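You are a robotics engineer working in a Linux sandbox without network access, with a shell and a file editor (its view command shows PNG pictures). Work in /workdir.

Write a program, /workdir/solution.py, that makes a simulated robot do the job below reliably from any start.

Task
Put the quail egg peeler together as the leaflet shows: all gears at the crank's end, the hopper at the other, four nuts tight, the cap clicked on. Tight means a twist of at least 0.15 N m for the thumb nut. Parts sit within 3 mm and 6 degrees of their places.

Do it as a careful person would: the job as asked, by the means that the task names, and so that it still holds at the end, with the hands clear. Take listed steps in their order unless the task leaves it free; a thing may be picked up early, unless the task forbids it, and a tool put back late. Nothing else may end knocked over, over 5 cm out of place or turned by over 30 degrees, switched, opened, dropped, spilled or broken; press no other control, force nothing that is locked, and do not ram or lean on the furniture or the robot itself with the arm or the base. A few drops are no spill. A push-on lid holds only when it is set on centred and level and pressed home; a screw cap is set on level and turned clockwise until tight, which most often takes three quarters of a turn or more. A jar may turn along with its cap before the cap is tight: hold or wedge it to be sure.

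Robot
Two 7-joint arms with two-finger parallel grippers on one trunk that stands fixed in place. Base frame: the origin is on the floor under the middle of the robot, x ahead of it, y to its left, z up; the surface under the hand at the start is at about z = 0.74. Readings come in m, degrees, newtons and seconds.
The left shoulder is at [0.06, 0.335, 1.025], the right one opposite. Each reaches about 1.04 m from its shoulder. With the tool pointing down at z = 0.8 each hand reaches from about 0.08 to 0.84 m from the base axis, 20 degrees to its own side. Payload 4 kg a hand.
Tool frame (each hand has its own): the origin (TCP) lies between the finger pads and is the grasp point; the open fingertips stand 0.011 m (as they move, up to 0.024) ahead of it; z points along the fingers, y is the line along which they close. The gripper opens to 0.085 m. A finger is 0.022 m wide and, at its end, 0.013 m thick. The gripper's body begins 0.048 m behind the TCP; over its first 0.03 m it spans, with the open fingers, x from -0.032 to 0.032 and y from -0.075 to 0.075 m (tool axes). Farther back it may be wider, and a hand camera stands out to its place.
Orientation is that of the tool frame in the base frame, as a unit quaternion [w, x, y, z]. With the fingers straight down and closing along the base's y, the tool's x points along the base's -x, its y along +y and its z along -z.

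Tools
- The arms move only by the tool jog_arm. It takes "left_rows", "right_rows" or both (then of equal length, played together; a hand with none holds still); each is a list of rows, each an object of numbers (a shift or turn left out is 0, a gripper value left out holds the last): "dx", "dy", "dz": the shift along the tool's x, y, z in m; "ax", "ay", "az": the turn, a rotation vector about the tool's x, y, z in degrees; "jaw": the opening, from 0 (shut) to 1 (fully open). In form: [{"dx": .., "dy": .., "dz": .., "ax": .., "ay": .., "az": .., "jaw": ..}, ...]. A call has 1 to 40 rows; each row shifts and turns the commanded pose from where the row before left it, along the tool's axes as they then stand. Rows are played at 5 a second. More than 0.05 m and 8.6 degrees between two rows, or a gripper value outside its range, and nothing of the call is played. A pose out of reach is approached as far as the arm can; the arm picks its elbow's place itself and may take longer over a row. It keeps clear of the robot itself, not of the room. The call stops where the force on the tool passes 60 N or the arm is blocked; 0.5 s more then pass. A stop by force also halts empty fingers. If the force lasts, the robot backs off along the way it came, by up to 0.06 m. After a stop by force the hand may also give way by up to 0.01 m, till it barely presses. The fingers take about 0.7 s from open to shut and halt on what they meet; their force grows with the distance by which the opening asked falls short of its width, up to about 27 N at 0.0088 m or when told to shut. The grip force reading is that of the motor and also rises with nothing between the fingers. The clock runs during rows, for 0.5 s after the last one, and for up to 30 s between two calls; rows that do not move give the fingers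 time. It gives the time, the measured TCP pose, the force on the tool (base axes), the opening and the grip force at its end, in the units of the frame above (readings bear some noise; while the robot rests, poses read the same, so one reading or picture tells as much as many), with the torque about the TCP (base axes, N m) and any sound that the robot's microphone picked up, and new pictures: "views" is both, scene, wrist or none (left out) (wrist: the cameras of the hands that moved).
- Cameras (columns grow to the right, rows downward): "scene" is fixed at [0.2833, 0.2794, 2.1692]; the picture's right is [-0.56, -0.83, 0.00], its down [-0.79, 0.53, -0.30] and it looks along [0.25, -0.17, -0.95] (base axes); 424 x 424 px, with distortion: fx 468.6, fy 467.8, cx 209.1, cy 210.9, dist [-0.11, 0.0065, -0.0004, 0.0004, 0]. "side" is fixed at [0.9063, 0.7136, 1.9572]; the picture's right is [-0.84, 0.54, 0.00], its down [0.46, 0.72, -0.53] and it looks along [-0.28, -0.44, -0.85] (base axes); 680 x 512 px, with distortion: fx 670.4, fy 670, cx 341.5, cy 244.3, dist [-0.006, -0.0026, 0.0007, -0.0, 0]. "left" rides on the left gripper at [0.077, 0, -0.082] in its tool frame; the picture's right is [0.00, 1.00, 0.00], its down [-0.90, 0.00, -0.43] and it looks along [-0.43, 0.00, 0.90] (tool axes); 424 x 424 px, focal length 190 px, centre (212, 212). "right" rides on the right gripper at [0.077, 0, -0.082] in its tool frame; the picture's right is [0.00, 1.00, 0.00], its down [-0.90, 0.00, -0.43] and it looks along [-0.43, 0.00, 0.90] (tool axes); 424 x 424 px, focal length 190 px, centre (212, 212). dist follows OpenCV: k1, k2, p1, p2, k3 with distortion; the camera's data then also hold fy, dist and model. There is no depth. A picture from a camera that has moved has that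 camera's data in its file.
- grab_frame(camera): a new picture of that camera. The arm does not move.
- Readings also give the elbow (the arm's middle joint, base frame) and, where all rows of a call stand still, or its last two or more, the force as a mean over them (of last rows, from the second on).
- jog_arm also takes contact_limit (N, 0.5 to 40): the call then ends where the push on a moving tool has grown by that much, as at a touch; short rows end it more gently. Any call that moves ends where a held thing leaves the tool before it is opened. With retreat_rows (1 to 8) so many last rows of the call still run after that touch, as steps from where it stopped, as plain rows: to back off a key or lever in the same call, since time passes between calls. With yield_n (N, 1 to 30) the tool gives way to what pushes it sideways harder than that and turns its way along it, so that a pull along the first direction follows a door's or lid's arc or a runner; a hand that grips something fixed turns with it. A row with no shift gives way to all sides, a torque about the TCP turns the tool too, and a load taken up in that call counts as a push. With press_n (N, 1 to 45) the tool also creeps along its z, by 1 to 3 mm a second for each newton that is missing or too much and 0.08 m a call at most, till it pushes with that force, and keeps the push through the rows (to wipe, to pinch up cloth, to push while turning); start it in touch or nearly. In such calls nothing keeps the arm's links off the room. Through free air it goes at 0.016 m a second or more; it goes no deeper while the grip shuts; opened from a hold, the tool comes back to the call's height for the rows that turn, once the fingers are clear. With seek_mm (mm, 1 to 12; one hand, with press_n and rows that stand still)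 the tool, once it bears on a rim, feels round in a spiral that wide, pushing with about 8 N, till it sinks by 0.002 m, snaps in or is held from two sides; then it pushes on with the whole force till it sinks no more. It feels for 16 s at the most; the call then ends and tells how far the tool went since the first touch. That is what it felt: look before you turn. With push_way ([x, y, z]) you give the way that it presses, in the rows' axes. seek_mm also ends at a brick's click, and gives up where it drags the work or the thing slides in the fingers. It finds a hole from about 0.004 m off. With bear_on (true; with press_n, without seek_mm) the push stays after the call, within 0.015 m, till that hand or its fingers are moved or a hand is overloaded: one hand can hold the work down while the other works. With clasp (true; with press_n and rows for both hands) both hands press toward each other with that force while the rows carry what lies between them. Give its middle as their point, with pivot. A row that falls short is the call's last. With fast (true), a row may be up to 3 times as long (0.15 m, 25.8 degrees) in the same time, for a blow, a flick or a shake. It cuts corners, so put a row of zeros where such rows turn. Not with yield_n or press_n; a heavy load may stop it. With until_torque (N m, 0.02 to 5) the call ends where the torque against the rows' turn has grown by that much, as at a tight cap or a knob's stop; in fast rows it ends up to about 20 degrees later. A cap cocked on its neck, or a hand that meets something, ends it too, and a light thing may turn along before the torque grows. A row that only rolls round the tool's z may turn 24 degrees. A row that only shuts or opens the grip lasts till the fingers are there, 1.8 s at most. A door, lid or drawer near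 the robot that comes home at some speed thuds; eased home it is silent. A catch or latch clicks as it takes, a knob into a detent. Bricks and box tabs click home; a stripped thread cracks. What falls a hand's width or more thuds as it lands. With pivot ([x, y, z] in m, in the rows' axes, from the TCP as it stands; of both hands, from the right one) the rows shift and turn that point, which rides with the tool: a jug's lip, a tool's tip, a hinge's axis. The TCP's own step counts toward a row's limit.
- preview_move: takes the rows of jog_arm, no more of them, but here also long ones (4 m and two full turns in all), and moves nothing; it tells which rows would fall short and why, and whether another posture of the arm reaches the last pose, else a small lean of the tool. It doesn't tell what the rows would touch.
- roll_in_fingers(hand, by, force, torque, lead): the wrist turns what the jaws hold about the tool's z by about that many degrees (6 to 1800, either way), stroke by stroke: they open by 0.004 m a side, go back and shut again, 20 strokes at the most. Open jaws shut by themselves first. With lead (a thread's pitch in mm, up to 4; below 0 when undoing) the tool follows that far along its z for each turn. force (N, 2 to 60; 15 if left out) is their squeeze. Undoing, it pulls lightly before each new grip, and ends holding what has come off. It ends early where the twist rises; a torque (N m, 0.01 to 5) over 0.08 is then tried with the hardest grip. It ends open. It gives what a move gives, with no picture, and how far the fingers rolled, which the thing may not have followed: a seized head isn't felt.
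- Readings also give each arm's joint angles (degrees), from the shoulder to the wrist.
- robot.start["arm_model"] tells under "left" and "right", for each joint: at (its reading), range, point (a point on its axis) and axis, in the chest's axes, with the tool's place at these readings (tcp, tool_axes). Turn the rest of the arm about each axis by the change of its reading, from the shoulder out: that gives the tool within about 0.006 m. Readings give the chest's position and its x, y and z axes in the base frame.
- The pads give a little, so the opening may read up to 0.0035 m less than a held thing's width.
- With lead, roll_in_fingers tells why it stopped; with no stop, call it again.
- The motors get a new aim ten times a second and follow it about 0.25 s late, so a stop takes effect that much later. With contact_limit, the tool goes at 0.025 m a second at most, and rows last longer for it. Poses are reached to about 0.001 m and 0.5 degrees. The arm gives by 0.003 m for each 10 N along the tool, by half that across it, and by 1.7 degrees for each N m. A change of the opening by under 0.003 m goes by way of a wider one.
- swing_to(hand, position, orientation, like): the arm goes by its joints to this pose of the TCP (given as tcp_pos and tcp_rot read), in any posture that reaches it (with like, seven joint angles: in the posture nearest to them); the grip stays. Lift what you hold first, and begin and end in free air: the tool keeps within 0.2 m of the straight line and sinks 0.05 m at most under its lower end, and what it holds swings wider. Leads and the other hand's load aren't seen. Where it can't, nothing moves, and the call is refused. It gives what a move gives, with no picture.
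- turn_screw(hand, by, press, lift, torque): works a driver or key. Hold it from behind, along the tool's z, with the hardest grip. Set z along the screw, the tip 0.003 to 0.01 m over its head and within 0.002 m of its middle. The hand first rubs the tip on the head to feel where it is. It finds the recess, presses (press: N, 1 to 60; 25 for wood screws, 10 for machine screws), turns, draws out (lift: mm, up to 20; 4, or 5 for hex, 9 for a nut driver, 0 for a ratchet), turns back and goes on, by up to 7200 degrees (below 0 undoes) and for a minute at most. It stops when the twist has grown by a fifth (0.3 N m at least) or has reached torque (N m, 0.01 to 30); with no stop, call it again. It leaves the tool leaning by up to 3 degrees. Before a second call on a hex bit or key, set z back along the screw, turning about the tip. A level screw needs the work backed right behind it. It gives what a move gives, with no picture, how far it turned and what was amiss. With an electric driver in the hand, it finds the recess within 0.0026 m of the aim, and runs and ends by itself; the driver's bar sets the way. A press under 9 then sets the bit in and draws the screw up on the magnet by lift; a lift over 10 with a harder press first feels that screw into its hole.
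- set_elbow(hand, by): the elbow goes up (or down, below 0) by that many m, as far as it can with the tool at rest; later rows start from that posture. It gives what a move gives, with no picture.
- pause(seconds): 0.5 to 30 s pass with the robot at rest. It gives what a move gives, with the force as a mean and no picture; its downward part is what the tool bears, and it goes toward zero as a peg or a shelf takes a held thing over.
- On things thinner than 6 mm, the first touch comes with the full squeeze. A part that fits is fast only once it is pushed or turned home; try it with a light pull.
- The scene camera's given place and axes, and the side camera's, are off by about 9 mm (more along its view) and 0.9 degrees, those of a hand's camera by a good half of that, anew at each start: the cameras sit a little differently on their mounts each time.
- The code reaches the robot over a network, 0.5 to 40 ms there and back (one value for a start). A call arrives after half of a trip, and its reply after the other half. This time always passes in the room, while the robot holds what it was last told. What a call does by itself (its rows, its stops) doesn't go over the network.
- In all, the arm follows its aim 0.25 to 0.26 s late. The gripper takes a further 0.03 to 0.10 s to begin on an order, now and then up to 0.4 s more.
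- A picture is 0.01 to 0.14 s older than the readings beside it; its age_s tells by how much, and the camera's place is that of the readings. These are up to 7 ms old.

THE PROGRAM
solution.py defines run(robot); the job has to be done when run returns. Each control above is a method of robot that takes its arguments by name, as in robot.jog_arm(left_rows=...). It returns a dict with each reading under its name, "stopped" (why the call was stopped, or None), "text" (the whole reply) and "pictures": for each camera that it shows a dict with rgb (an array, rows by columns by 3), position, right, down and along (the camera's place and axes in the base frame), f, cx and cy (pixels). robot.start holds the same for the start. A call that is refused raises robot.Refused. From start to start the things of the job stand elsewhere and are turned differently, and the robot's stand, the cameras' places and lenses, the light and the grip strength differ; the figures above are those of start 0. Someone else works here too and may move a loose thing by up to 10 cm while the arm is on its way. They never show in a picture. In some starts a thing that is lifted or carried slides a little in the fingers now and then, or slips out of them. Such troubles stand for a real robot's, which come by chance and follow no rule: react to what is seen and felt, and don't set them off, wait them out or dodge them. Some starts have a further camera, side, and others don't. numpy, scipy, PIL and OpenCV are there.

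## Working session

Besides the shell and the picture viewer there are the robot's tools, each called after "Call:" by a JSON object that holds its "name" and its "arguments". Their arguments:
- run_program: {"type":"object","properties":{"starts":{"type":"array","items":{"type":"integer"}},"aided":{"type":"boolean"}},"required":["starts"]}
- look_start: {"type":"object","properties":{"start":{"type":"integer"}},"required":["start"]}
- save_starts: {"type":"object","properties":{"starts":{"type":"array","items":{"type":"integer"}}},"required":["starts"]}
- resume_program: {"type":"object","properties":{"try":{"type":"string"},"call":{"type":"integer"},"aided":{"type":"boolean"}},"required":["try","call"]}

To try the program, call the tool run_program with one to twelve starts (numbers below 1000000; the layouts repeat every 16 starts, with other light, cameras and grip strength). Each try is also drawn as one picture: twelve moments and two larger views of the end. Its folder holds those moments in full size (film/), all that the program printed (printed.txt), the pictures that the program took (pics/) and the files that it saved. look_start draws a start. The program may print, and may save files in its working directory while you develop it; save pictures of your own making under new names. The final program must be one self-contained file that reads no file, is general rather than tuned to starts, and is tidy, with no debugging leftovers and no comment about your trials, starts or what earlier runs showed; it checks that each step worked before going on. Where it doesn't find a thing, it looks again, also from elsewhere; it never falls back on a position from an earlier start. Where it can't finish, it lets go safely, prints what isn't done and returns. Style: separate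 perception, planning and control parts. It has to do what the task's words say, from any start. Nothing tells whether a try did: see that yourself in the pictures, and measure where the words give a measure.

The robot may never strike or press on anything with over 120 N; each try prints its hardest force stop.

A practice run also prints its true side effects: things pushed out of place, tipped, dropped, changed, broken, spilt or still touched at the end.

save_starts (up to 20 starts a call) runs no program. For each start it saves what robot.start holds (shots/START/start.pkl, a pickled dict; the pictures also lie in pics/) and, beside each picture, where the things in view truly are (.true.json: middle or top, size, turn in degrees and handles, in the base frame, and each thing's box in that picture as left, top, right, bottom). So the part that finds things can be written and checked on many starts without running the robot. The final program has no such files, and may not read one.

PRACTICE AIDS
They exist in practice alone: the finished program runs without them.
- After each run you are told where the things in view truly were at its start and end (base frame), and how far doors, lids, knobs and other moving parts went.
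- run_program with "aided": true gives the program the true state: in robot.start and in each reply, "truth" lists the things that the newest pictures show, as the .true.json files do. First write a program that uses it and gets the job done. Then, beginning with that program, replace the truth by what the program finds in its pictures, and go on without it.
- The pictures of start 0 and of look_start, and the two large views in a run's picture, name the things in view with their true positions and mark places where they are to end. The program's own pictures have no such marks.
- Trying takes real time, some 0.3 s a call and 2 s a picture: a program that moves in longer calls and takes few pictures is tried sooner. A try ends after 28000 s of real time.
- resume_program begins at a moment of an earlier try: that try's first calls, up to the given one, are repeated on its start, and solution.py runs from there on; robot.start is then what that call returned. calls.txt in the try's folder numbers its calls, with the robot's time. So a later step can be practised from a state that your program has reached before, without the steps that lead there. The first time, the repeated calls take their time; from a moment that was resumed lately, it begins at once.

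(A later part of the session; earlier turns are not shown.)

```bash
cd /workdir && cat src/a_geometry.py src/b_shapes.py
```

```text
"""Puts the quail egg peeler together in the order of its leaflet.

The file has five parts: geometry (poses and the shapes of the parts),
perception (fitting those shapes to the hand cameras' pictures), planning
(grips, reach and free room), control (moving the arms) and the job itself.
Lengths are in metres and angles in degrees; only the shapes are drawn in mm.
"""
import functools
import itertools
import math
from collections import namedtuple

import cv2
import numpy as np
from scipy.spatial.transform import Rotation

# =============================================================================
# Geometry
# =============================================================================

MM = 0.001
X, Y, Z = np.eye(3)
DOWN = np.diag([-1.0, 1.0, -1.0])


def unit(v):
    v = np.asarray(v, float)
    return v / np.maximum(np.linalg.norm(v, axis=-1, keepdims=True), 1e-12)


def turn(axis, degrees):
    """The rotation matrix about an axis."""
    return cv2.Rodrigues(unit(axis) * math.radians(degrees))[0]


def rotvec(rot):
    """The rotation vector of a matrix, in degrees."""
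    return Rotation.from_matrix(rot).as_rotvec(degrees=True)


def angle(a, b):
    return math.degrees(math.acos(np.clip(unit(a) @ unit(b), -1, 1)))


def align(a, b):
    """The least rotation that takes the direction a to b."""
    axis = np.cross(a, b)
    if np.linalg.norm(axis) < 1e-9:
        axis = np.cross(a, X if abs(unit(a)[0]) < 0.9 else Y)
    return turn(axis, angle(a, b))


def heading(v):
    return math.degrees(math.atan2(v[1], v[0]))


def by_score(option):
    return option[0]


def wrap(degrees):
    return (degrees + 180) % 360 - 180


class Pose:
    """A rigid transform."""

    def __init__(self, pos=(0, 0, 0), rot=None):
        self.pos = np.array(pos, float)
        self.rot = np.eye(3) if rot is None else np.array(rot, float)

    def __matmul__(self, other):
        return Pose(self.pos + self.rot @ other.pos, self.rot @ other.rot)

    def __call__(self, points):
        return np.asarray(points) @ self.rot.T + self.pos

    def inv(self):
        return Pose(-self.rot.T @ self.pos, self.rot.T)

    def shifted(self, by):
        return Pose(self.pos + by, self.rot)

    def turned(self, rot, about=None):
        about = self.pos if about is None else about
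        return Pose(about + rot @ (self.pos - about), rot @ self.rot)

    def toward(self, other, share):
        step = cv2.Rodrigues(np.radians(rotvec(self.rot.T @ other.rot)) * share)[0]
        return Pose(self.pos + (other.pos - self.pos) * share, self.rot @ step)

    def gap(self, other):
        """Distance and angle to another pose."""
        return (float(np.linalg.norm(other.pos - self.pos)),
                float(np.linalg.norm(rotvec(self.rot.T @ other.rot))))


def at(x=0.0, y=0.0, z=0.0, yaw=0.0):
    """A level pose, given in mm."""
    return Pose(np.array([x, y, z]) * MM, turn(Z, yaw))


class Shape:
    """A union of convex solids, with sample points on its edges and its skin."""

    def __init__(self):
        self.hulls, self.corners, self.hull_colour = [], [], []
        self.edges, self.limbs, self.skin = [], [], []

    def _solid(self, normals, points, corners, colour):
        normals = unit(normals)
        self.hulls.append(np.c_[normals, -(normals * points).sum(1) * MM])
        self.corners.append(np.array(corners) * MM)
        self.hull_colour.append(colour)

    def _edge(self, point, tangent, n1, n2, bevel, colour):
        self.edges.append([*(point * MM), *tangent, *n1, *n2, bevel * MM, len(self.hulls) - 1, colour])

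    def _line(self, a, b, n1, n2, bevel, colour):
        length = np.linalg.norm(b - a)
        count = round(length / (4 if length < 60 else 6))
        for t in (np.arange(count) + 0.5) / max(count, 1):
            self._edge(a + (b - a) * t, (b - a) / length, n1, n2, bevel, colour)

    def _face(self, corners, normal, colour):
        a, u, v = corners[0], corners[1] - corners[0], corners[-1] - corners[0]
        sides = np.linalg.norm(u), np.linalg.norm(v)
        if min(sides) >= 5:
            nu, nv = (max(1, round(s / max(7, math.sqrt(sides[0] * sides[1]) / 7))) for s in sides)
            for i, j in itertools.product(range(nu), range(nv)):
                self.skin.append([*((a + u * (i + 0.5) / nu + v * (j + 0.5) / nv) * MM), *normal, colour])

    def prism(self, outline, low, high, colour, axes=(X, Y, Z), bevel=0.4):
        """A convex, anticlockwise outline in the first two axes, drawn out along the third."""
        u, v, w = axes
        ring = np.array([a * u + b * v for a, b in outline])
        after = np.roll(ring, -1, 0)
        sides = unit(np.cross(after - ring, np.cross(u, v)))
        self._solid(np.r_[sides, [w, -w]], np.r_[ring, [w * high, w * low]],
                    np.r_[ring + w * low, ring + w * high], colour)
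        for a, b, side, before in zip(ring, after, sides, np.roll(sides, 1, 0)):
            self._line(a + w * high, b + w * high, side, w, bevel, colour)
            self._line(a + w * low, b + w * low, side, -w, bevel, colour)
            self._line(a + w * low, a + w * high, side, before, bevel, colour)
            self._face([a + w * low, b + w * low, a + w * high], side, colour)
        inner = np.array([[f([p[k] for p in outline]) for k in (0, 1)] for f in (min, max)])
        (a0, b0), (a1, b1) = inner
        for level, normal in ((high, w), (low, -w)):
            self._face([a * u + b * v + w * level for a, b in ((a0, b0), (a1, b0), (a0, b1))], normal, colour)

    def box(self, xs, ys, zs, colour, **style):
        (x0, x1), (y0, y1) = sorted(xs), sorted(ys)
        self.prism([(x0, y0), (x1, y0), (x1, y1), (x0, y1)], min(zs), max(zs), colour, **style)

    def _circle(self, centre, axis, radius, n1, n2, bevel, colour):
        """A round edge; its two normals are given as (outward, along the axis)."""
        for out in self._spokes(axis, int(np.clip(radius * 2.4, 12, 40))):
            self._edge(centre + out * radius, np.cross(axis, out), out * n1[0] + axis * n1[1],
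                       out * n2[0] + axis * n2[1], bevel, colour)

    @staticmethod
    def _spokes(axis, count):
        u = unit(np.cross(axis, Y))
        t = np.arange(count)[:, None] * 2 * math.pi / count
        return np.cos(t) * u + np.sin(t) * np.cross(axis, u)

    def round(self, radii, span, colour, centre=(0, 0, 0), axis=Z, bore=0.0, rims=(True, True), bevel=0.4):
        """A cylinder or a cone, with one or two radii, over a span of its axis."""
        (r0, r1), (h0, h1), centre = np.broadcast_to(radii, 2), span, np.array(centre, float)
        slope = (r1 - r0) / (h1 - h0)
        side, spokes = unit([1, -slope]), self._spokes(axis, 12)
        low, high = centre + axis * h0, centre + axis * h1
        self._solid(np.r_[spokes * side[0] + axis * side[1], [axis, -axis]],
                    np.r_[low + spokes * r0 * 0.96, [high, low]],
                    np.r_[low + spokes * r0, high + spokes * r1], colour)
        for end, radius, way, shown in ((low, r0, -1, rims[0]), (high, r1, 1, rims[1])):
            if shown:
                self._circle(end, axis, radius, side, (0, way), bevel, colour)
                if bore:
                    self._circle(end, axis, bore, (0, way), (0, way), 0, colour)
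                if radius - bore > 3.5:
                    self.skin += [[*((end + s * (radius + bore) / 2) * MM), *(axis * way), colour] for s in spokes]
        count = max(2, round((h1 - h0) / 4))
        for k in range(count):
            t = (k + 0.5) / count
            mid, radius = low + (high - low) * t, r0 + (r1 - r0) * t
            self.limbs.append([*(mid * MM), *axis, radius * MM, slope, len(self.hulls) - 1, colour])
            if radius > 5 and k % 2 == count // 2 % 2:
                self.skin += [[*((mid + s * radius) * MM), *(s * side[0] + axis * side[1]), colour] for s in spokes]

    def hole(self, centre, axis, radius, colour):
        self._circle(np.array(centre, float), axis, radius, (0, 1), (0, 1), 0, colour)

    def finish(self):
        """Freezes the shape and drops the samples that lie where two solids join."""
        self.planes = np.concatenate(self.hulls).astype(np.float32)
        self.firsts = np.cumsum([0] + [len(h) for h in self.hulls[:-1]])
        self.points = np.concatenate(self.corners)
        self.low, self.high = self.points.min(0), self.points.max(0)
        self.middle = (self.low + self.high) / 2
        self.radius = float(np.linalg.norm(self.points - self.middle, axis=1).max())
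        edges, skin, self.limbs = np.array(self.edges), np.array(self.skin), np.array(self.limbs).reshape(-1, 10)
        p, n1, n2 = edges[:, :3], edges[:, 6:9], edges[:, 9:12]
        joined = np.zeros(len(p), bool)
        for probe in (n1 - n2, n2 - n1, n1 + n2):
            inside = self.depths(p + unit(probe) * 0.4 * MM) < 0
            inside[np.arange(len(p)), edges[:, 13].astype(int)] = False
            joined |= (inside & (np.array(self.hull_colour) == edges[:, 14:15])).any(1)
        self.edges = edges[~joined]
        self.skin = skin[self.depths(skin[:, :3] + skin[:, 3:6] * MM).min(1) > 0]
        self.colour = np.bincount(self.skin[self.skin[:, 6] != CLEAR, 6].astype(int)).argmax()
        self.cloud = np.r_[self.points, self.edges[:, :3], self.skin[:, :3]]
        return self

    def depths(self, points):
        """How far each point lies outside each solid (below 0: inside)."""
        heights = points.astype(np.float32) @ self.planes[:, :3].T + self.planes[:, 3]
        return np.maximum.reduceat(heights, self.firsts, axis=1)

    def distance(self, points, limit):
        """How near the nearest of some points comes to the shape, up to a limit."""
        points = points[((points > self.low - limit) & (points < self.high + limit)).all(1)]
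        return float(self.depths(points).min(initial=limit))

    def blocks(self, points, eye):
        """Which of the sight lines from the points to the eye pass through the shape."""
        rays = eye - points
        share = np.clip(((self.middle - points) * rays).sum(1) / (rays * rays).sum(1), 0, 1)
        near = np.linalg.norm(points + rays * share[:, None] - self.middle, axis=1) < self.radius
        hidden = np.zeros(len(points), bool)
        if near.any():
            height = points[near].astype(np.float32) @ self.planes[:, :3].T + self.planes[:, 3]
            rise = rays[near].astype(np.float32) @ self.planes[:, :3].T
            cross = -height / np.where(np.abs(rise) < 1e-9, 1e-9, rise)
            enter = np.maximum.reduceat(np.where(rise < -1e-9, cross, 0), self.firsts, axis=1)
            leave = np.minimum.reduceat(np.where(rise < -1e-9, 1, cross), self.firsts, axis=1)
            hidden[near] = (np.maximum(enter, 0) < np.minimum(leave, 1)).any(1)
        return hidden

    def outline(self, eye):
        """The edge samples that face an eye: points, tangents, outward ways, whether each is
        a silhouette, and the solids and colours they belong to."""
        e, m = self.edges, self.limbs
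        p, t, n1, n2 = e[:, :3], e[:, 3:6], e[:, 6:9], e[:, 9:12]
        sight = unit(eye - p)
        f1, f2 = (n1 * sight).sum(1), (n2 * sight).sum(1)
        rim = np.minimum(f1, f2) < 0.03
        mid, across = unit(n1 + n2), unit(np.cross(t, sight))
        out = np.where(rim[:, None], across * np.sign((across * mid).sum(1))[:, None], mid)
        p = p + (out - mid / (mid * n1).sum(1)[:, None]) * e[:, 12:13]
        keep = (np.maximum(f1, f2) > 0.03) & (np.abs((t * sight).sum(1)) < 0.97)
        found = [(p[keep], t[keep], out[keep], rim[keep], e[keep, 13:15])]
        centre, axis, radius, slope = m[:, :3], m[:, 3:6], m[:, 6:7], m[:, 7:8]
        along = ((eye - centre) * axis).sum(1, keepdims=True)
        flat = eye - centre - along * axis
        cos = (radius + slope * along) / np.maximum(np.linalg.norm(flat, axis=1, keepdims=True), 1e-9)
        keep = np.abs(cos[:, 0]) < 0.85
        for way in (-1, 1):
            out = unit(flat) * cos + np.cross(axis, unit(flat)) * way * np.sqrt(np.clip(1 - cos ** 2, 0, 1))
            found.append(((centre + out * radius)[keep], unit(axis + slope * out)[keep], out[keep],
                          np.ones(keep.sum(), bool), m[keep, 8:10]))
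        return [np.concatenate(column) for column in zip(*found)]


GREEN, YELLOW, WHITE, ORANGE, STEEL, BRASS, CLEAR, BLUE, BLACK, RED, WOOD = range(11)
SIGNS = (-1, 1)
STUD_X, STUD_Y, STUD_TOP = 85.0, 68.0, 98.0
POST_X, POST_TOP, POST_FOOT = 124.0, 132.0, 60.0
FLOOR, RIM, RING_X = 10.0, 48.0, -40.0
TABLE, BOARD = 0.74, 0.008
RACK_MIDDLE = (0.046, 0, 0.026)  # of the shafts, on their board
RACK = {'roller': 0.0038, 'worm': 0.0038, 'bar': 0.008}  # how high over its board the rack holds them


def housing_shape():
    s = Shape()
    s.box((-110, 110), (-56, 56), (7, FLOOR), GREEN)
    for sx in SIGNS:
        s.box((-110, 110), (52 * sx, 55.8 * sx), (FLOOR, RIM), GREEN)
        s.box((106 * sx, 110 * sx), (-52, 52), (FLOOR, RIM), GREEN)
        s.box((-70, 70), (57.3 * sx, 61 * sx), (40, 54.5), GREEN)
        for sy in SIGNS:
            for rib in (76.5, 93.5):
                s.box(((rib - 2) * sx, (rib + 2) * sx), (46.2 * sy, 52 * sy), (FLOOR, RIM), GREEN)
            s.box((74 * sx, 96 * sx), (56 * sy, 78 * sy), (3.6, RIM), GREEN, bevel=3)
            s.round(12.9, (0, 3.6), BLACK, (STUD_X * sx, STUD_Y * sy, 0), rims=(True, False))
            s.round(2.85, (RIM, STUD_TOP), STEEL, (STUD_X * sx, STUD_Y * sy, 0), rims=(False, True), bevel=1.8)
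    s.box((110, 140), (-18, 18), (4, POST_FOOT), GREEN, bevel=3.5)
    s.round(3.9, (POST_FOOT, POST_TOP), STEEL, (POST_X, 0, 0), rims=(False, True), bevel=2.2)
    return s.finish()


def basket_shape():
    s = Shape()
    s.box((-73, 73), (-50.5, 50.5), (0, 3), YELLOW)
    for way in SIGNS:
        s.box((-73, 73), (47.7 * way, 50.5 * way), (3, 22), YELLOW)
        s.box((70.2 * way, 73 * way), (-47.7, 47.7), (3, 22), YELLOW)
    s.box((-25, 25), (-4.6, 4.6), (3, 34), YELLOW, bevel=1)
    return s.finish()


def plate_shape():
    s = Shape()
    s.box((-51.5, 51.5), (-6, 6), (0, 45.5), WHITE)
    s.box((-23.6, 23.6), (-6, 6), (45.5, 53.5), WHITE)
    for a, b, foot in ((-51.5, -30.4, 45.5), (-23.6, -3.4, 53.5), (3.4, 23.6, 53.5), (30.4, 51.5, 45.5)):
        left, right = (2 if abs(end) > 50 else 3 for end in (a, b))
        s.prism([(a, foot), (b, foot), (b, 66 - right), (b - right, 66), (a + left, 66), (a, 66 - left)],
                -6, 6, WHITE, axes=(X, Z, Y))
    return s.finish()


def shaft_shape(colour, radius):
    s = Shape()
    s.round(radius, (-76, 76), colour, axis=X, bevel=1)
    s.round(3, (-96, -76), STEEL, axis=X, rims=(True, False))
    s.round(3, (76, 94), STEEL, axis=X, rims=(False, False))
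    s.round(14.2, (94, 102), BLACK, axis=X)
    return s.finish()


def bar_shape():
    s = Shape()
    s.prism([(-74, -9), (74, -9), (78, -5), (78, 5), (74, 9), (-74, 9), (-78, 5), (-78, -5)], 0, 8, STEEL)
    for way in SIGNS:
        s.hole((STUD_Y * way, 0, 8), Z, 3.7, STEEL)
        s.hole((STUD_Y * way, 0, 0), -Z, 3.7, STEEL)
    return s.finish()


def nut_shape():
    s = Shape()
    s.round(7.7, (0, 4), BRASS, bore=3.7, rims=(True, False), bevel=0.8)
    s.round(11.6, (4, 14), BRASS, bore=3.7)
    return s.finish()


NUT_FLIP = at(z=18) @ Pose(rot=turn(X, 180))  # leaves the wheel where it is


def hood_shape():
    s = Shape()
    s.box((-73.5, 73.5), (-56, 56), (49.2, 52.2), CLEAR)
    for way in SIGNS:
        s.box((-73.5, 73.5), (52.7 * way, 56 * way), (0, 49.2), CLEAR)
    s.round(23, (52.2, 68), WHITE, (RING_X, 0, 0), bore=18.1)
    return s.finish()


def hopper_shape():
    s = Shape()
    s.round(17.1, (0, 15.5), BLUE, rims=(True, False))
    s.round((22, 29), (15.5, 36), BLUE, rims=(True, False))
    s.round(29, (36, 46.8), BLUE, bore=26, rims=(False, True))
    return s.finish()


def gear_shape():
    s = Shape()
    s.round(9.7, (0, 22), BLACK, bore=4.6, rims=(True, False))
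    s.round(25.8, (22, 27), BLACK)
    s.round(9.8, (27, 48), BLACK, bore=4.6, rims=(False, True))
    return s.finish()


def crank_shape():
    s = Shape()
    s.round(10.8, (0, 14), RED, bore=4.4)
    s.box((8, 60), (-6.7, 6.7), (0, 6), RED)
    s.round(8.8, (6, 35.5), RED, (52, 0, 0), rims=(False, True))
    s.round((8.8, 5), (35.5, 38), RED, (52, 0, 0), rims=(False, False))
    return s.finish()


def cap_shape():
    s = Shape()
    s.round(9, (0, 14.2), WHITE)
    s.hole((0, 0, 0), -Z, 4.4, WHITE)
    s.round((9, 5.1), (14.2, 17.2), WHITE, rims=(False, True))
    return s.finish()


def board_shape():
    s = Shape()
    s.box((-164, 164), (-124, 124), (0, BOARD / MM), WOOD)
    return s.finish()


def rails_shape():
    """What holds the bars, the shafts and the plates on their board."""
    s = Shape()
    for way in SIGNS:
        s.box((-110, -30), (44.5 * way, 51.5 * way), (8, 15.5), WOOD)
        s.box((-18, 110), (81 * way, 89 * way), (8, 29), WOOD)
        s.box((132, 154), (20 * way, 104 * way), (8, 17), WOOD)
    return s.finish()


CAMERA = Pose((0.077, 0, -0.082), turn(Y, -25.5) @ turn(Z, 90))


def finger_tip(width):
    """How far the fingertips stand ahead of the TCP at an opening."""
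    return math.sqrt(0.0575 ** 2 - (width / 2 - 0.0057) ** 2) - 0.033


@functools.lru_cache(maxsize=None)
def gripper_shape(opening, margin=0, camera=False):
    """The gripper in its tool frame at an opening in mm, grown by a margin in mm."""
    s, half, tip, m = Shape(), opening / 2, finger_tip(opening * MM) / MM, margin

    def link(a, b, radius, reach):
        ring = [(np.array(end) + (radius + m) * np.array([math.cos(t), math.sin(t)]))
                for end in (a, b) for t in np.arange(8) * math.pi / 4]
        s.prism(cv2.convexHull(np.float32(ring))[:, 0].astype(float), -reach - m, reach + m, BLACK, axes=(Y, Z, X))

    for way in SIGNS:
        s.box((-11 - m, 11 + m), (half * way, (half + 7 + m) * way), (tip - 38, tip + m), BLACK)
        s.box((-8 - m, 8 + m), (half * way, (half + 13 + m) * way), (tip - 45, tip - 1 + m), BLACK)
        inner, outer = ((half + 7.5) * way, tip - 44.5), ((half + 25.5) * way, tip - 51)
        link(inner, outer, 6.5, 13.5)
        link(inner, (13.2 * way, -77.5), 6, 19.5)
        link(outer, ((55 + half / 6) * way, -63.5 - half * 0.56), 6.5, 13.5)
    s.box((-32 - m, 32 + m), (-42 - m, 42 + m), (-140, -63 + m), BLACK)
    if camera:
        s.box((32, 100), (-45, 45), (-135, -65), BLACK)
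        s.box((-48, 48), (-48, 48), (-300, -140), BLACK)
    return s.finish()


SHAPES = {'housing': housing_shape(), 'basket': basket_shape(), 'plate': plate_shape(),
          'roller': shaft_shape(ORANGE, 10), 'worm': shaft_shape(WHITE, 10.5), 'bar': bar_shape(),
          'nut': nut_shape(), 'hood': hood_shape(), 'hopper': hopper_shape(), 'gear': gear_shape(),
          'crank': crank_shape(), 'cap': cap_shape(), 'board': board_shape(), 'rails': rails_shape()}

# The axis about which a round part may be turned freely, and the parts that look the same half turned.
ROUND = {'roller': X, 'worm': X, 'nut': Z, 'hopper': Z, 'gear': Z, 'cap': Z}
TWO_WAY = ('basket', 'plate', 'bar', 'board')
# The parts that topple, with their own directions that may then point down; each is a step from those before it.
RESTS = {kind: [turn(Y, -tilt) @ -Z for tilt in tilts] for kind, tilts in (
    ('nut', (0, 90, 47, 180)), ('cap', (0, 90, 141.5, 180)), ('hopper', (0, 72.3, 180)), ('gear', (0, 54.7)))}
RESTS.update(crank=[-Z, Y, -Y], plate=[-Z, X, Y])
# How far short of a rest such a part may be let go, and still fall into it.
BASINS = {'nut': 20, 'cap': 20, 'hopper': 14, 'gear': 6, 'crank': 14, 'plate': 0}
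```

```bash
cd /workdir && cat src/c_vision.py; cat src/e_reach.py
```

```text
# =============================================================================
# Perception
# =============================================================================

# The ranges of hue, saturation and value in which the parts' colours show.
PAINTS = {GREEN: ((68, 125), (0.18, 0.6), (0.15, 1)), YELLOW: ((37, 52), (0.48, 1), (0.3, 1)),
          WHITE: ((15, 70), (0, 0.26), (0.5, 1)), ORANGE: ((10, 18), (0.58, 1), (0.25, 1)),
          STEEL: ((-180, 180), (0, 0.15), (0.4, 1)), BRASS: ((36, 70), (0.1, 1), (0.28, 1)),
          BLUE: ((200, 235), (0.33, 1), (0.1, 0.8)), BLACK: ((-180, 180), (0, 0.3), (0, 0.52)),
          RED: ((-5, 13), (0.48, 1), (0.22, 1)), WOOD: ((15, 32), (0.33, 0.75), (0.15, 0.9))}
# The ratings from which a sighting is worth a closer look, is taken for true, and leaves no doubt
# about a large part or a small one.
POSSIBLE, CONVINCING, SURE, PLAIN = 0.4, 0.55, 0.68, 0.77


class Body:
    """A thing of a known kind; its pose counts from the room, a hand or another body."""

    def __init__(self, kind, pose, parent=None):
        self.kind, self.shape, self.pose, self.parent = kind, SHAPES[kind], pose, parent

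    @property
    def held(self):
        return isinstance(self.parent, str)

    def place(self, tools=None):
        """The pose in the base frame, given the poses of the hands."""
        return self.frame(tools) @ self.pose

    def attach(self, parent, tools=None):
        """Gives the body another parent and leaves it where it is."""
        place, self.parent = self.place(tools), parent
        self.pose = self.frame(tools).inv() @ place

    def frame(self, tools=None):
        if self.parent is None:
            return Pose()
        return tools[self.parent] if self.held else self.parent.place(tools)


class View:
    """A hand camera's picture, with the state of both hands when it was taken."""

    def __init__(self, picture, hand, tools, widths, mounts):
        self.hand, self.tools, self.mounts = hand, dict(tools), mounts
        self.image = cv2.GaussianBlur(picture['rgb'].astype(np.float32), (0, 0), 0.6)
        u, _, vt = np.linalg.svd(np.c_[picture['right'], picture['down'], picture['along']])
        self.given = Pose(picture['position'], u @ vt)
        self.focal, self.centre = picture['f'], np.array([picture['cx'], picture['cy']]) - 0.5
        self.size = np.array(self.image.shape[1::-1])
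        self.grippers = [(gripper_shape(round(widths[h] / MM), 1), tools[h]) for h in tools]
        self.layers = {}

    @property
    def camera(self):
        return self.given @ self.mounts[self.hand]

    def project(self, points):
        """Pixels and depths of points of the base frame."""
        camera = self.camera
        local = (points - camera.pos) @ camera.rot
        depth = np.maximum(local[..., 2], 1e-3)
        return local[..., :2] / depth[..., None] * self.focal + self.centre, depth

    def rays(self, pixels):
        flat = (np.asarray(pixels, float) - self.centre) / self.focal
        return unit(np.concatenate([flat, np.ones(flat.shape[:-1] + (1,))], -1) @ self.camera.rot.T)

    def sees(self, points, bodies):
        """Which points lie in the picture with neither a body nor a gripper before them."""
        pixels, depth = self.project(points)
        seen = (depth > 0.02) & (pixels > 3).all(1) & (pixels < self.size - 4).all(1)
        eye = self.camera.pos
        for shape, pose in self.grippers + [(b.shape, b.place(self.tools)) for b in bodies]:
            back = pose.inv()
            seen[seen] = ~shape.blocks(back(points[seen]), back(eye))
        return seen

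    def read(self, layer, pixels):
        """The values of a picture-sized layer at pixels given as rows by columns by 2."""
        return cv2.remap(layer, pixels.astype(np.float32), None, cv2.INTER_LINEAR, borderMode=cv2.BORDER_REPLICATE)

    def paint(self, colour, shaded=False):
        """A layer that tells how well each pixel goes with a colour, from 0 to 1."""
        if (colour, shaded) not in self.layers:
            hue, sat, value = np.moveaxis(cv2.cvtColor(self.image / 255, cv2.COLOR_RGB2HSV), 2, 0)
            hues, sats, values = PAINTS[colour]
            off = [(np.abs(wrap(hue - np.mean(hues))) - np.ptp(hues) / 2) * np.maximum(sat - 0.06, 0) / 2.5,
                   np.maximum(sats[0] - sat, sat - sats[1]) / 0.06,
                   np.maximum(values[0] * (0.5 if shaded else 1) - value, value - values[1]) / 0.08]
            self.layers[colour, shaded] = np.exp(-sum(np.maximum(o, 0) ** 2 for o in off) / 2).astype(np.float32)
        return self.layers[colour, shaded]

    def ridges(self, reach):
        """Eight layers that tell how clear an edge of each direction is within reach pixels."""
        if ('ridges', reach) not in self.layers:
            gx, gy = (cv2.Sobel(self.image, cv2.CV_32F, *order) / 8 for order in ((1, 0), (0, 1)))
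            total, layers = (gx * gx + gy * gy).sum(2) + 1e-3, []
            for t in np.arange(8) * math.pi / 8:
                energy = ((gx * math.cos(t) + gy * math.sin(t)) ** 2).sum(2)
                clear = np.minimum(np.sqrt(energy) / 9, 1) * (energy / total) ** 3
                layers.append(sum(cv2.dilate(clear, np.ones((2 * r + 1, 2 * r + 1))) for r in (reach // 2, reach)) / 2)
            self.layers['ridges', reach] = np.array(layers)
        return self.layers['ridges', reach]

    def skin(self, body, others):
        """The skin samples of a body that the view shows: points in the body's frame, and colours."""
        pose, skin = body.place(self.tools), body.shape.skin
        eye = pose.inv()(self.camera.pos)
        skin = skin[((unit(eye - skin[:, :3]) * skin[:, 3:6]).sum(1) > 0.25) & (skin[:, 6] != CLEAR)]
        skin = skin[self.sees(pose(skin[:, :3] + skin[:, 3:6] * MM), [body] + [b for b in others if b is not body])]
        return skin[:, :3], skin[:, 6].astype(int)


class Trace:
    """The edge samples of one body that one view shows, and the picture's edges near them."""

    def __init__(self, view, body, others):
        self.view, self.body = view, body
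        pose = body.place(view.tools)
        points, tangents, out, rim, owner = body.shape.outline(pose.inv()(view.camera.pos))
        seen = view.sees(pose(points + out * 1.3 * MM), [body])
        lifted = pose(points[seen] + out[seen] * 0.5 * MM) + Z * 1.5 * MM  # off whatever the body stands on
        seen[seen] = view.sees(lifted, [b for b in others if b is not body])
        self.share = seen.mean() if len(seen) else 0.0
        self.points, self.tangents, self.out = points[seen], tangents[seen], out[seen]
        self.rim, self.solid, self.colour = rim[seen], owner[seen, 0].astype(int), owner[seen, 1].astype(int)

    def __len__(self):
        return len(self.points)

    def lay(self):
        """The samples' pixels, and their normals in the picture, pointing off the body."""
        pose = self.body.place(self.view.tools)
        pixels, ahead, aside = (self.view.project(pose(self.points + step * 1e-4))[0]
                                for step in (0, self.tangents, self.out))
        normals = unit((ahead - pixels)[:, ::-1] * [1, -1])
        return pixels, normals * np.where(((aside - pixels) * normals).sum(1) < 0, -1, 1)[:, None]

    def weights(self):
        """How much each sample tells: a silhouette more than a fold, a rare direction more than a common one."""
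        normals, plain = self.lay()[1], np.where(self.rim, 1, 0.4)
        weights = plain / (np.exp((normals @ normals.T - 1) * 12) @ plain + 1) ** 0.7
        return weights * plain.sum() / weights.sum()

    def search(self, reach):
        """Finds the three best colour steps across each sample, up to reach pixels away."""
        self.pixels, self.normals = self.lay()
        steps = np.arange(-reach - 1, reach + 1.01, 0.5)
        line = self.pixels[:, None] + self.normals[:, None] * steps[:, None]
        along = (self.normals[:, ::-1] * [1, -1])[:, None]
        profile = sum(self.view.read(self.view.image, line + along * k) for k in (-1, 0, 1)) / 3
        slope = np.linalg.norm(profile[:, 2:] - profile[:, :-2], axis=2)
        before, here, after = slope[:, :-2], slope[:, 1:-1], slope[:, 2:]
        strength = np.where((here > before) & (here >= after) & (here > 4), here, 0)
        offset = steps[2:-2] + 0.25 * (after - before) / np.maximum(2 * here - before - after, 1e-6)
        best = np.argsort(-strength, axis=1)[:, :3]
        self.offsets = np.take_along_axis(offset, best, 1)
        strength = np.take_along_axis(strength, best, 1)
        self.strengths = np.minimum(strength / 20, 1) * np.sqrt(strength / np.maximum(strength[:, :1], 1e-6))

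    def errors(self, scale):
        """Each sample's distance to its likeliest edge, its weight, and its place as the camera has it."""
        camera = self.view.camera
        local = (self.body.place(self.view.tools)(self.points) - camera.pos) @ camera.rot
        pixels = local[:, :2] / local[:, 2:] * self.view.focal + self.view.centre
        misses = self.offsets - ((pixels - self.pixels) * self.normals).sum(1)[:, None]
        weights = self.strengths / (1 + (misses / scale) ** 2) ** 2
        rows, best = np.arange(len(self)), weights.argmax(1)
        return misses[rows, best], weights[rows, best] * np.where(self.rim, 1, 0.5), local


def fit(views, bodies, slack, others=(), reaches=(5, 3, 2), mount_slack=None):
    """Moves the bodies till their edges lie on those of the pictures.

    slack gives, for each body, how far it may shift (mm) and turn (degrees) about the axes of
    its frame. With mount_slack the cameras' places on their mounts are fitted as well.
    """
    hands = sorted({v.hand for v in views}) if mount_slack else []
    mounts = views[0].mounts
    scales = np.repeat([MM, math.radians(1)], 3)
    prior = np.concatenate([1 / (np.array(s) * scales) ** 2 for s in list(slack) + [mount_slack] * len(hands)])
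    gone = np.zeros(len(prior))
    scene = list(bodies) + [b for b in others if b not in bodies]
    for reach in reaches:
        traces = [(k, Trace(v, b, scene)) for k, b in enumerate(bodies) for v in views]
        traces = [(k, t) for k, t in traces if len(t)]
        for _, trace in traces:
            trace.search(reach)
        for scale in np.array([1, 0.7, 0.5, 0.4, 0.35]) * reach:
            normal, pull = np.diag(prior), -prior * gone
            for k, trace in traces:
                view, body = trace.view, trace.body
                miss, weight, local = trace.errors(scale)
                rate = np.c_[trace.normals, -(trace.normals * local[:, :2]).sum(1) / local[:, 2]]
                rate *= view.focal / local[:, 2:]
                shift = rate @ view.camera.rot.T @ body.frame(view.tools).rot
                lever = (trace.points - body.shape.middle) @ body.pose.rot.T
                rows, columns = np.c_[shift, np.cross(lever, shift)], np.arange(6) + 6 * k
                if hands:
                    rows = np.c_[rows, -rate, -np.cross(local, rate)]
                    columns = np.r_[columns, np.arange(6) + 6 * (len(bodies) + hands.index(view.hand))]
                normal[np.ix_(columns, columns)] += rows.T @ (rows * weight[:, None])
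                pull[columns] += rows.T @ (weight * miss)
            step = np.linalg.solve(normal, pull)
            gone += step
            step = step.reshape(-1, 6)
            for body, move in zip(bodies, step):
                spin = cv2.Rodrigues(move[3:])[0]
                body.pose = body.pose.turned(spin, body.pose(body.shape.middle)).shifted(move[:3])
            for hand, move in zip(hands, step[len(bodies):]):
                mounts[hand] = mounts[hand] @ Pose(move[:3], cv2.Rodrigues(move[3:])[0])


def support(views, body, others=()):
    """The share of the body's visible outline that lies on edges, and the number of samples."""
    hits = count = 0
    for view in views:
        trace = Trace(view, body, others)
        if len(trace):
            trace.search(2)
            weight = trace.weights()
            hits += weight @ (np.minimum(trace.strengths * 2, 1) * np.exp(-trace.offsets ** 2 / 2)).max(1)
            count += weight.sum()
    return hits / max(count, 1), count


# =============================================================================
# Planning
# =============================================================================

class Reach:
    """What one arm can do, judged for a posture with its elbow up."""

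    LONGEST, MOST_BEND, LEAST_BEND, MOST_ROLL, MOST_ACROSS = 0.731, 112.0, 15.0, 163.0, 62.0

    def __init__(self, model, chest):
        points = chest(np.array(model['point']))
        self.shoulder = points[1]
        self.upper, self.fore = (np.linalg.norm(points[b] - points[a]) for a, b in ((1, 3), (3, 5)))
        self.hand = np.linalg.norm(chest(np.array(model['tcp'])) - points[5])

    def _wrist(self, pos, way):
        """The arm's stretch, the wrist's bend and the axis of that bend, for tool places and ways."""
        span = pos - way * self.hand - self.shoulder
        stretch = np.linalg.norm(span, axis=-1)
        line = unit(span)
        cos = np.clip((stretch ** 2 + self.fore ** 2 - self.upper ** 2) / (2 * stretch * self.fore), -1, 1)[..., None]
        forearm = line * cos - unit(Z - line * line[..., 2:]) * np.sqrt(1 - cos ** 2)
        bend = np.degrees(np.arccos(np.clip((forearm * way).sum(-1), -1, 1)))
        return stretch, bend, unit(np.cross(forearm, way))

    def posture(self, pos, rot):
        """Stretch, bend and the roll of the last joint, which grows as the tool turns about its z."""
        stretch, bend, axis = self._wrist(pos, rot[..., 2])
        return stretch, bend, np.degrees(np.arctan2(-(axis * rot[..., 0]).sum(-1), -(axis * rot[..., 1]).sum(-1)))

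    def pose(self, pos, way, roll):
        way = unit(way)
        across = turn(way, roll) @ -self._wrist(pos, way)[2]
        return Pose(pos, np.c_[np.cross(across, way), across, way])

    def strain(self, pos, rot):
        """A cost that rises toward the arm's limits, and is endless beyond them."""
        stretch, bend, roll = self.posture(pos, rot)
        cost = (np.maximum(stretch - 0.68, 0) / 0.025) ** 2 + (np.maximum(np.abs(roll) - 125, 0) / 20) ** 2
        cost += (np.maximum(bend - 100, 0) / 8) ** 2 + (np.maximum(35 - bend, 0) / 10) ** 2
        span = pos - rot[..., 2] * self.hand - self.shoulder
        across = np.degrees(np.arctan2(-span[..., 1] * np.sign(self.shoulder[1]), span[..., 0]))
        cost += (np.maximum(across - 48, 0) / 5) ** 2  # the trunk is in the way of an arm that reaches far across it
        able = (across < self.MOST_ACROSS) & (stretch < self.LONGEST) & (bend < self.MOST_BEND) & (bend > self.LEAST_BEND)
        return np.where(able & (np.abs(roll) < self.MOST_ROLL) & (stretch > 0.29), cost, np.inf)

    def leaned(self, pose, about=None, longest=0.722):
        """The pose, leaned about a point by as little as brings it within reach."""
        about = pose.pos if about is None else about
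        for _ in range(90):
            stretch, bend, _ = self._wrist(pose.pos, pose.rot[:, 2])
            if stretch < longest and bend < self.MOST_BEND:
                break
            pose = pose.turned(turn(np.cross(pose.rot[:, 2], about - self.shoulder), 0.5), about)
        return pose

    def sweep(self, start, roll, goal):
        """Poses along a straight way on which the last joint goes from its roll to the goal's."""
        first, last = (float(self.posture(p.pos, p.rot)[2]) for p in (start, goal))
        first = roll + wrap(first - roll)
        count = math.ceil(max(start.gap(goal)[0] / 0.044, abs(last - first) / 7.5, start.gap(goal)[1] / 7.5, 1))
        return [self.leaned(self.pose(start.pos + (goal.pos - start.pos) * t,
                                      start.rot[:, 2] * (1 - t) + goal.rot[:, 2] * t, first + (last - first) * t))
                for t in np.arange(1, count) / count] + [goal]
```

```bash
cd /workdir && cat src/d_search.py
```

```text
def colouring(views, body, others=()):
    """The share of the body's visible skin that has its colour; small patches count for more."""
    shares = {}
    for view in views:
        points, colours = view.skin(body, others)
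        pixels = view.project(body.place(view.tools)(points))[0]
        for colour in set(colours):
            spots = pixels[None, colours == colour]
            glare = (view.read(view.image, spots)[0].min(1) > 225) * (0.8 if colour == BRASS else 0.5)
            shares.setdefault(colour, []).extend(np.maximum(view.read(view.paint(colour, body.held), spots)[0], glare))
    weights = [len(s) ** 0.5 for s in shares.values()]
    return (0.5 + sum(np.mean(s) * w for s, w in zip(shares.values(), weights))) / (1 + sum(weights))


def likeness(views, body, others=()):
    """How much the pictures look like the body at its place, from 0 to 1."""
    share, count = support(views, body, others)
    few = 0.03 * (len(body.shape.edges) + 2 * len(body.shape.limbs))
    share /= 0.88 if body.kind == 'worm' else 1  # its thread makes its outline wavy
    return share * count / (count + few) * min(0.3 + 0.85 * colouring(views, body, others), 1)


def bleeding(views, body, others=()):
    """The share of the body's silhouette beyond which its colour goes on, as it does on a patch of something else."""
    shares = []
    for view in views:
        trace, (points, colours) = Trace(view, body, others), view.skin(body, others)
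        points = points[colours == body.shape.colour]
        if trace.rim.sum() >= 3 and len(points) >= 3:
            pixels, normals = trace.lay()
            inner, outer = (view.read(view.image, spots[None])[0] + 8 for spots in (
                view.project(body.place(view.tools)(points))[0], (pixels + normals * 3.5)[trace.rim]))
            inner, outer = (np.c_[rgb / rgb.sum(1, keepdims=True) / 0.03, np.log(rgb.sum(1)) / 0.45]
                            for rgb in (inner, outer))
            shares.extend(np.exp(-((outer - np.median(inner, 0)) ** 2).sum(1) / 2))
    return np.mean(shares) if shares else 0.0


def merit(views, body, others=()):
    """The likeness of a loose body, lessened where it does not stand out from what is round it."""
    return likeness(views, body, others) * (1 - np.clip(bleeding(views, body, others) - 0.25, 0, 0.6))


def boss_shows(views, nut, others):
    """The share of a boss's edges that show on the top of a nut that is taken to be upright."""
    twin = Body('nut', nut.pose @ NUT_FLIP, nut.parent)
    (share, count), (twin_share, twin_count) = (support(views, body, others) for body in (nut, twin))
    return (twin_share * twin_count - share * count) / max(twin_count - count, 5)


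def settle_side(views, nut, others):
    """Settles which side of a nut that lies about level is up."""
    if nut.pose.rot[2, 2] < 0:
        nut.pose = nut.pose @ NUT_FLIP
    if boss_shows(views, nut, others) > 0.33:
        nut.pose = nut.pose @ NUT_FLIP


def refit(views, body, others, slack, wide_slack=None, moves=(), margin=0.05, least=0.0):
    """Fits a body near its pose and, if that is not convincing, more freely and from the other poses to
    which some moves lead; these must be better by a margin and reach a least likeness. Returns its likeness."""
    before = body.pose
    fit(views, [body], [slack], others)
    best = likeness(views, body, others), body.pose
    if wide_slack and best[0] < 0.8:
        bar = max(best[0] + margin, least)
        for move in [Pose(), *moves]:
            body.pose = before.turned(move.rot, before(body.shape.middle)).shifted(move.pos)
            fit(views, [body], [wide_slack], others, reaches=(8, 5, 3, 2))
            rating = likeness(views, body, others)
            if rating > bar:
                bar, best = rating, (rating, body.pose)
            if rating > 0.82:
                break
    rating, body.pose = best
    return rating


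def fit_mount(views, housing):
    """Fits the housing and the mount of the camera that took some views of it, beginning at several
    depths of the mount. Returns how well the worst of the views then agrees."""
    hand, mounts, start = views[0].hand, views[0].mounts, housing.pose
    best = 0.0, start, Pose()
    for depth in (0, -10, 10):
        housing.pose, mounts[hand] = start, at(z=depth)
        for reaches in ((10, 7, 5, 3), (7, 5, 3, 2), (3, 2, 2)):
            fit(views, [housing], [(5, 5, 1, 0.3, 0.3, 2)], reaches=reaches, mount_slack=(5, 5, 8, 0.6, 0.6, 0.4))
        best = max(best, (min(support([v], housing)[0] for v in views), housing.pose, mounts[hand]), key=by_score)
        if best[0] > 0.78:
            break
    agreement, housing.pose, mounts[hand] = best
    return agreement


def resting(kind, down, ground):
    """The pose of a thing that lies on the ground with one of its own directions pointing down."""
    rot = align(down, -Z)
    return Pose(Z * (ground - (SHAPES[kind].points @ rot[2]).min()), rot)


def tilt_of(body):
    return angle(body.pose.rot[:, 2], Z)


def is_level(body):
    return tilt_of(body) < 1.5


def nearest_rest(body):
    """The rank of the rest that is nearest to how a body lies, and its own direction that then points down."""
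    down = -body.pose.rot[2]
    yaws = (heading(down),) if ROUND.get(body.kind) is Z else (0, 180) if body.kind in TWO_WAY else (0,)
    rests = [(rank, turn(Z, yaw) @ rest) for rank, rest in enumerate(RESTS.get(body.kind, [-Z])) for yaw in yaws]
    return min(rests, key=lambda rest: angle(rest[1], down))


def level(views, body, scene):
    """Sets a body to rest, and on its ground if that is near, unless the pictures speak against it."""
    if ROUND.get(body.kind) is X:
        axis = body.pose.rot[:, 0]
        across = unit(np.cross(Z, axis))
        body.pose = Pose(body.pose.pos, np.c_[axis, across, np.cross(axis, across)])
    others, free, middle = scene.bodies(), body.pose, body.pose(body.shape.middle)
    rating, down = likeness(views, body, others), free.rot @ nearest_rest(body)[1]

    def drop_to(height):
        return TABLE + height - body.pose(body.shape.points)[:, 2].min()

    if angle(down, -Z) < (25 if body.kind == 'bar' else 12):
        edge = scene.off_boards(middle)
        astride = abs(edge) < 0.6 * body.shape.radius and np.ptp(np.sign(scene.off_boards(free(body.shape.points))))
        body.pose = free.turned(align(down, -Z), middle)
        drops = [drop_to(h) for h in [BOARD + RACK.get(body.kind, 0), BOARD] * int(edge < 0.01) + [0] * int(edge > -0.01)]
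        drop = drops[0] if edge < -0.01 and drops[0] > -0.006 else min(drops, key=abs)
        grounded = -0.006 < drop < 0.012
        body.pose = body.pose.shifted(Z * drop * grounded)
        fit(views, [body], [(3, 3, 0.01 if grounded else 2, 0.001, 0.001, 3)], others)
        if likeness(views, body, others) > rating - (0.03 if astride else 0.12):
            return
        body.pose = free
    drop, sight = min(drop_to(0), drop_to(BOARD), key=abs), middle - views[-1].camera.pos
    body.pose = free.shifted(sight * drop / sight[2])
    if abs(drop) > 0.004 or likeness(views, body, others) < rating - 0.04:
        body.pose = free


def spread(items, count):
    """The indices of at most so many items, evenly spaced."""
    return np.linspace(0, len(items) - 1, min(count, len(items))).astype(int)


def edge_scores(trace, shifts, reach):
    """How well a trace lies on the picture's edges, within reach pixels, for each of some shifts of its body."""
    view, chosen = trace.view, spread(trace, 90)
    normals, weight = trace.lay()[1][chosen], trace.weights()[chosen]
    way = np.round(np.arctan2(normals[:, 1], normals[:, 0]) * 8 / math.pi).astype(int) % 8
    points = shifts[:, None] + trace.body.pose(trace.points[chosen])
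    column, row = np.moveaxis(np.round(view.project(points)[0]).clip(0, view.size - 1).astype(int), 2, 0)
    return view.ridges(reach)[way, row, column] @ weight / weight.sum()


def chase(views, body, others):
    """Finds a body that has been shifted over the table, and perhaps turned. Returns its likeness."""
    start, shifts, options = body.pose, np.mgrid[-0.12:0.121:0.003, -0.12:0.121:0.003, :1].reshape(3, -1).T, []
    for yaw in range(-24, 25, 4):
        body.pose = start.turned(turn(Z, yaw))
        traces = [Trace(view, body, others) for view in views]
        scores = sum((edge_scores(trace, shifts, 2) for trace in traces if len(trace)), np.zeros(len(shifts)))
        for _ in range(3):
            options.append((scores.max(), body.pose.shifted(shifts[scores.argmax()])))
            scores[np.linalg.norm(shifts - shifts[scores.argmax()], axis=1) < 0.012] = 0
    best = 0.0, start
    for _, body.pose in sorted(options, key=lambda option: -option[0])[:14]:
        fit(views, [body], [(8, 8, 0.3, 0.05, 0.05, 6)], others, reaches=(8, 5, 3, 2))
        best = max(best, (likeness(views, body, others), body.pose), key=by_score)
    rating, body.pose = best
    return rating


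def scan(view, kind, rest, allowed, others, block=40, budget=100):
    """Slides and turns a resting thing through a view. Returns scores with their poses."""
    shape, eye = SHAPES[kind], view.camera.pos
    skin = shape.skin[shape.skin[:, 6] == shape.colour]
    rank = np.linalg.norm(skin[:, :3] - skin[:, :3].mean(0), axis=1) - 0.05 * skin[:, 3:6] @ rest.rot[2]
    anchor = rest(skin[rank.argmin(), :3])
    size = shape.radius * view.focal / max(eye[2] - anchor[2], 0.05)
    step, paint = int(np.clip(size / 16, 1.5, 6) + 0.5), view.paint(shape.colour)
    upright = abs(rest.rot[2, 2]) > 0.99
    span = 1 if upright and ROUND.get(kind) is Z else 180 if upright and kind in TWO_WAY else 360
    yaws = np.arange(0, span, np.clip(110 * step / size, 5, 30))

    pixels = np.mgrid[:view.size[0]:step, :view.size[1]:step].reshape(2, -1).T
    pixels = pixels[cv2.dilate(paint, np.ones((3, 3)))[pixels[:, 1], pixels[:, 0]] > 0.6]
    rays = view.rays(pixels)
    spots = eye + rays * (anchor[2] - eye[2]) / np.minimum(rays[:, 2:], -1e-3)
    keep = (rays[:, 2] < -0.45) & allowed(spots)
    keep[keep] = view.sees(spots[keep], [b for b in others if b.kind not in ('board', 'hood')])
    cells, spots = pixels[keep] // block @ [1, 100], spots[keep]
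    inner = rest(skin[spread(skin, 20), :3]) - anchor
    ways = np.array([turn(Z, t) @ X for t in range(0, 360, 30)])
    outer = (rest(shape.points) - anchor)[(rest(shape.points) @ ways.T).argmax(0)] + ways * 0.008
    outer = np.r_[outer, (outer + np.roll(outer, 1, 0)) / 2] * [1, 1, 0]

    def tints(places, probes):
        return view.read(paint, view.project(places[:, None] + probes)[0]).mean(1)

    options = []
    for cell, yaw in itertools.product(np.unique(cells), yaws):
        places, spin = spots[cells == cell], turn(Z, yaw)
        some = places[spread(places, 90)]
        options.append(((tints(some, inner @ spin.T) - 0.5 * tints(some, outer @ spin.T)).max(), places, spin))
    found = []
    for _, places, spin in sorted(options, key=lambda o: -o[0])[:budget]:
        tint = tints(places, inner @ spin.T)
        places, tint = places[tint > 0.45], tint[tint > 0.45]
        if not len(places):
            continue
        middle = places.mean(0)
        trace = Trace(view, Body(kind, Pose(middle - spin @ (anchor - rest.pos), spin @ rest.rot)), ())
        if len(trace) < 8:
            continue
        scores = edge_scores(trace, places - middle, step) * np.sqrt(tint) * trace.share ** 0.3
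        found.append((scores.max(), trace.body.pose.shifted(places[scores.argmax()] - middle)))
    return found


def alike(kind, a, b, distance, degrees):
    """Whether two poses of a kind of thing look the same, within some bounds."""
    middle, axis = SHAPES[kind].middle, ROUND.get(kind)
    if axis is not None:
        turned = angle(a.rot @ axis, b.rot @ axis)
    else:
        turned = min(a.gap(b @ at(yaw=yaw))[1] for yaw in ((0, 180) if kind in TWO_WAY else (0,)))
    return np.linalg.norm(a(middle) - b(middle)) < distance and turned < degrees


def coincides(body, others):
    """Whether the body would share its room with another one."""
    points = body.place()(body.shape.skin[:, :3] - body.shape.skin[:, 3:6] * 2 * MM)
    for other in others:
        if other is not body and other.kind != 'board' and not other.held:
            inside = other.shape.depths(other.place().inv()(points)).min(1) < 0
            if inside.mean() > 0.12 or (other.kind == body.kind and alike(body.kind, body.pose, other.place(), 0.015, 181)):
                return True
    return False


def search(views, kind, allowed, others, count=1, witnesses=(), down=-Z):
    """The bodies of a kind that the views show where allowed, best first, each with its merit.
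    The witnesses are further views in which they are fitted and judged."""
    ground, slack = (TABLE, (8, 8, 3, 1, 1, 6)) if kind == 'housing' else (TABLE + BOARD, (6, 6, 5, 3, 3, 6))
    guesses = []
    for view in views:
        taken = []
        for score, pose in sorted(scan(view, kind, resting(kind, down, ground), allowed, others), key=lambda f: -f[0]):
            if len(taken) < 2 * count + 4 and not any(alike(kind, pose, p, 0.012, 15) for _, p in taken):
                taken.append((score, pose))
        guesses += taken
    rated, views = [], list(views) + list(witnesses)
    for _, pose in sorted(guesses, key=lambda g: -g[0]):
        body, plain = Body(kind, pose), [b for rating, b in rated if rating > PLAIN]
        if len(rated) >= (3 + count if len(plain) >= count else 10 + 5 * count):
            break
        if not (coincides(body, plain) or any(alike(kind, pose, b.pose, 0.008, 8) and r > 0.6 for r, b in rated)):
            fit(views, [body], [slack], others, reaches=(8, 5, 3, 2))
            rated.append((merit(views, body, others), body))
    best = []
    for rating, body in sorted(rated, key=lambda r: -r[0]):
        if not coincides(body, list(others) + [b for _, b in best]):
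            best.append((rating, body))
    return best


def find_boards(views, cell=0.004):
    """The two boards: oblongs of their size with wood inside and none around them."""
    x, y = np.meshgrid(np.arange(0.15, 1.05, cell), np.arange(-0.7, 0.8, cell))
    grid = np.stack([x, y, np.full(x.shape, TABLE + BOARD)], -1)
    wood = np.zeros(x.shape, np.float32)
    for view in views:
        pixels = view.project(grid)[0]
        seen = ((pixels > 0) & (pixels < view.size - 1)).all(2) & (view.rays(pixels)[..., 2] < -0.5)
        wood = np.maximum(wood, view.read(view.paint(WOOD), pixels) * seen)
    u, v = np.mgrid[-60:61, -60:61][::-1] * cell
    scores, yaws = [], range(-90, 90, 2)
    for yaw in yaws:
        local = np.stack([u, v, 0 * u], -1) @ turn(Z, yaw)
        beyond = (np.abs(local) - SHAPES['board'].high)[..., :2].max(2)
        inside, border, around = beyond < 0, (beyond < 0) & (beyond > -0.02), (beyond > 0.002) & (beyond < 0.02)
        kernel = inside / inside.sum() + border / border.sum() - 3 * around / around.sum()
        scores.append(cv2.filter2D(wood, -1, kernel.astype(np.float32), borderType=cv2.BORDER_CONSTANT))
    scores, boards = np.array(scores), []
    while len(boards) < 2 and scores.max() > 0.4:
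        k, row, column = np.unravel_index(scores.argmax(), scores.shape)
        boards.append(Body('board', Pose((x[row, column], y[row, column], TABLE), turn(Z, yaws[k]))))
        scores[:, np.hypot(x - x[row, column], y - y[row, column]) < 0.3] = 0
    return boards


def outline_of(*placed):
    """The convex outline, seen from above, of some shapes with their poses."""
    return cv2.convexHull(np.float32(np.concatenate([pose(shape.points)[:, :2] for shape, pose in placed])))[:, 0]


def beyond(outline, points):
    """How far points lie outside a convex outline (below 0: inside)."""
    normals = unit((np.roll(outline, -1, 0) - outline)[:, ::-1] * [1, -1])
    normals *= np.sign(((outline - outline.mean(0)) * normals).sum(1))[:, None]
    return (np.asarray(points)[..., :2] @ normals.T - (outline * normals).sum(1)).max(-1)


class Scene:
    """What is known of the things on the table."""

    def __init__(self):
        self.housing, self.boards, self.rails, self.parts, self.bench = None, [], None, [], None

    def bodies(self, *without):
        return [b for b in [self.housing] + self.boards + self.parts if b is not None and b not in without]

    def standing(self, *without):
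        """All that may be in the way of a hand."""
        return [b for b in self.bodies(*without) + [self.rails] if b is not None and not b.held]

    def loose(self, kind=None):
        return [b for b in self.parts if b.parent is None and kind in (None, b.kind)]

    def fitted(self, kind):
        return [b for b in self.parts if b.parent is self.housing and b.kind == kind]

    def off_boards(self, points):
        """How far points lie outside the nearer board (below 0: over it)."""
        return np.min([beyond(outline_of((b.shape, b.pose)), points) for b in self.boards], axis=0)

    def mark_bench(self):
        """Outlines the stretch of the table that is sure to be there, since things stand on it."""
        points = [b.pose(b.shape.points) for b in self.boards] + [b.pose([b.shape.middle]) for b in self.loose()]
        self.bench = cv2.convexHull(np.float32(np.concatenate(points)[:, :2]))[:, 0]

    def mark_rails(self):
        """Puts the rails on the board, and the way round, that suits the shafts or the rails' last place."""
        shafts = self.loose('roller') + self.loose('worm')
        marks = [self.rails.pose(RACK_MIDDLE)] if self.rails else [shaft.pose.pos for shaft in shafts]
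        self.rails = Body('rails', min((board.pose @ at(yaw=yaw) for board in self.boards for yaw in (0, 180)),
                                       key=lambda pose: sum(np.linalg.norm(pose(RACK_MIDDLE) - mark) for mark in marks)))

    def behind(self, points):
        """How far points lie behind the boards, where other things stand."""
        return points[..., 0] - max(b.pose(b.shape.points)[:, 0].max() for b in self.boards)

    def near_bench(self, margin):
        """A test for the places on the bench, or within a margin before or beside it."""
        return lambda points: (beyond(self.bench, points) < margin) & (self.behind(points) < 0.015)
```

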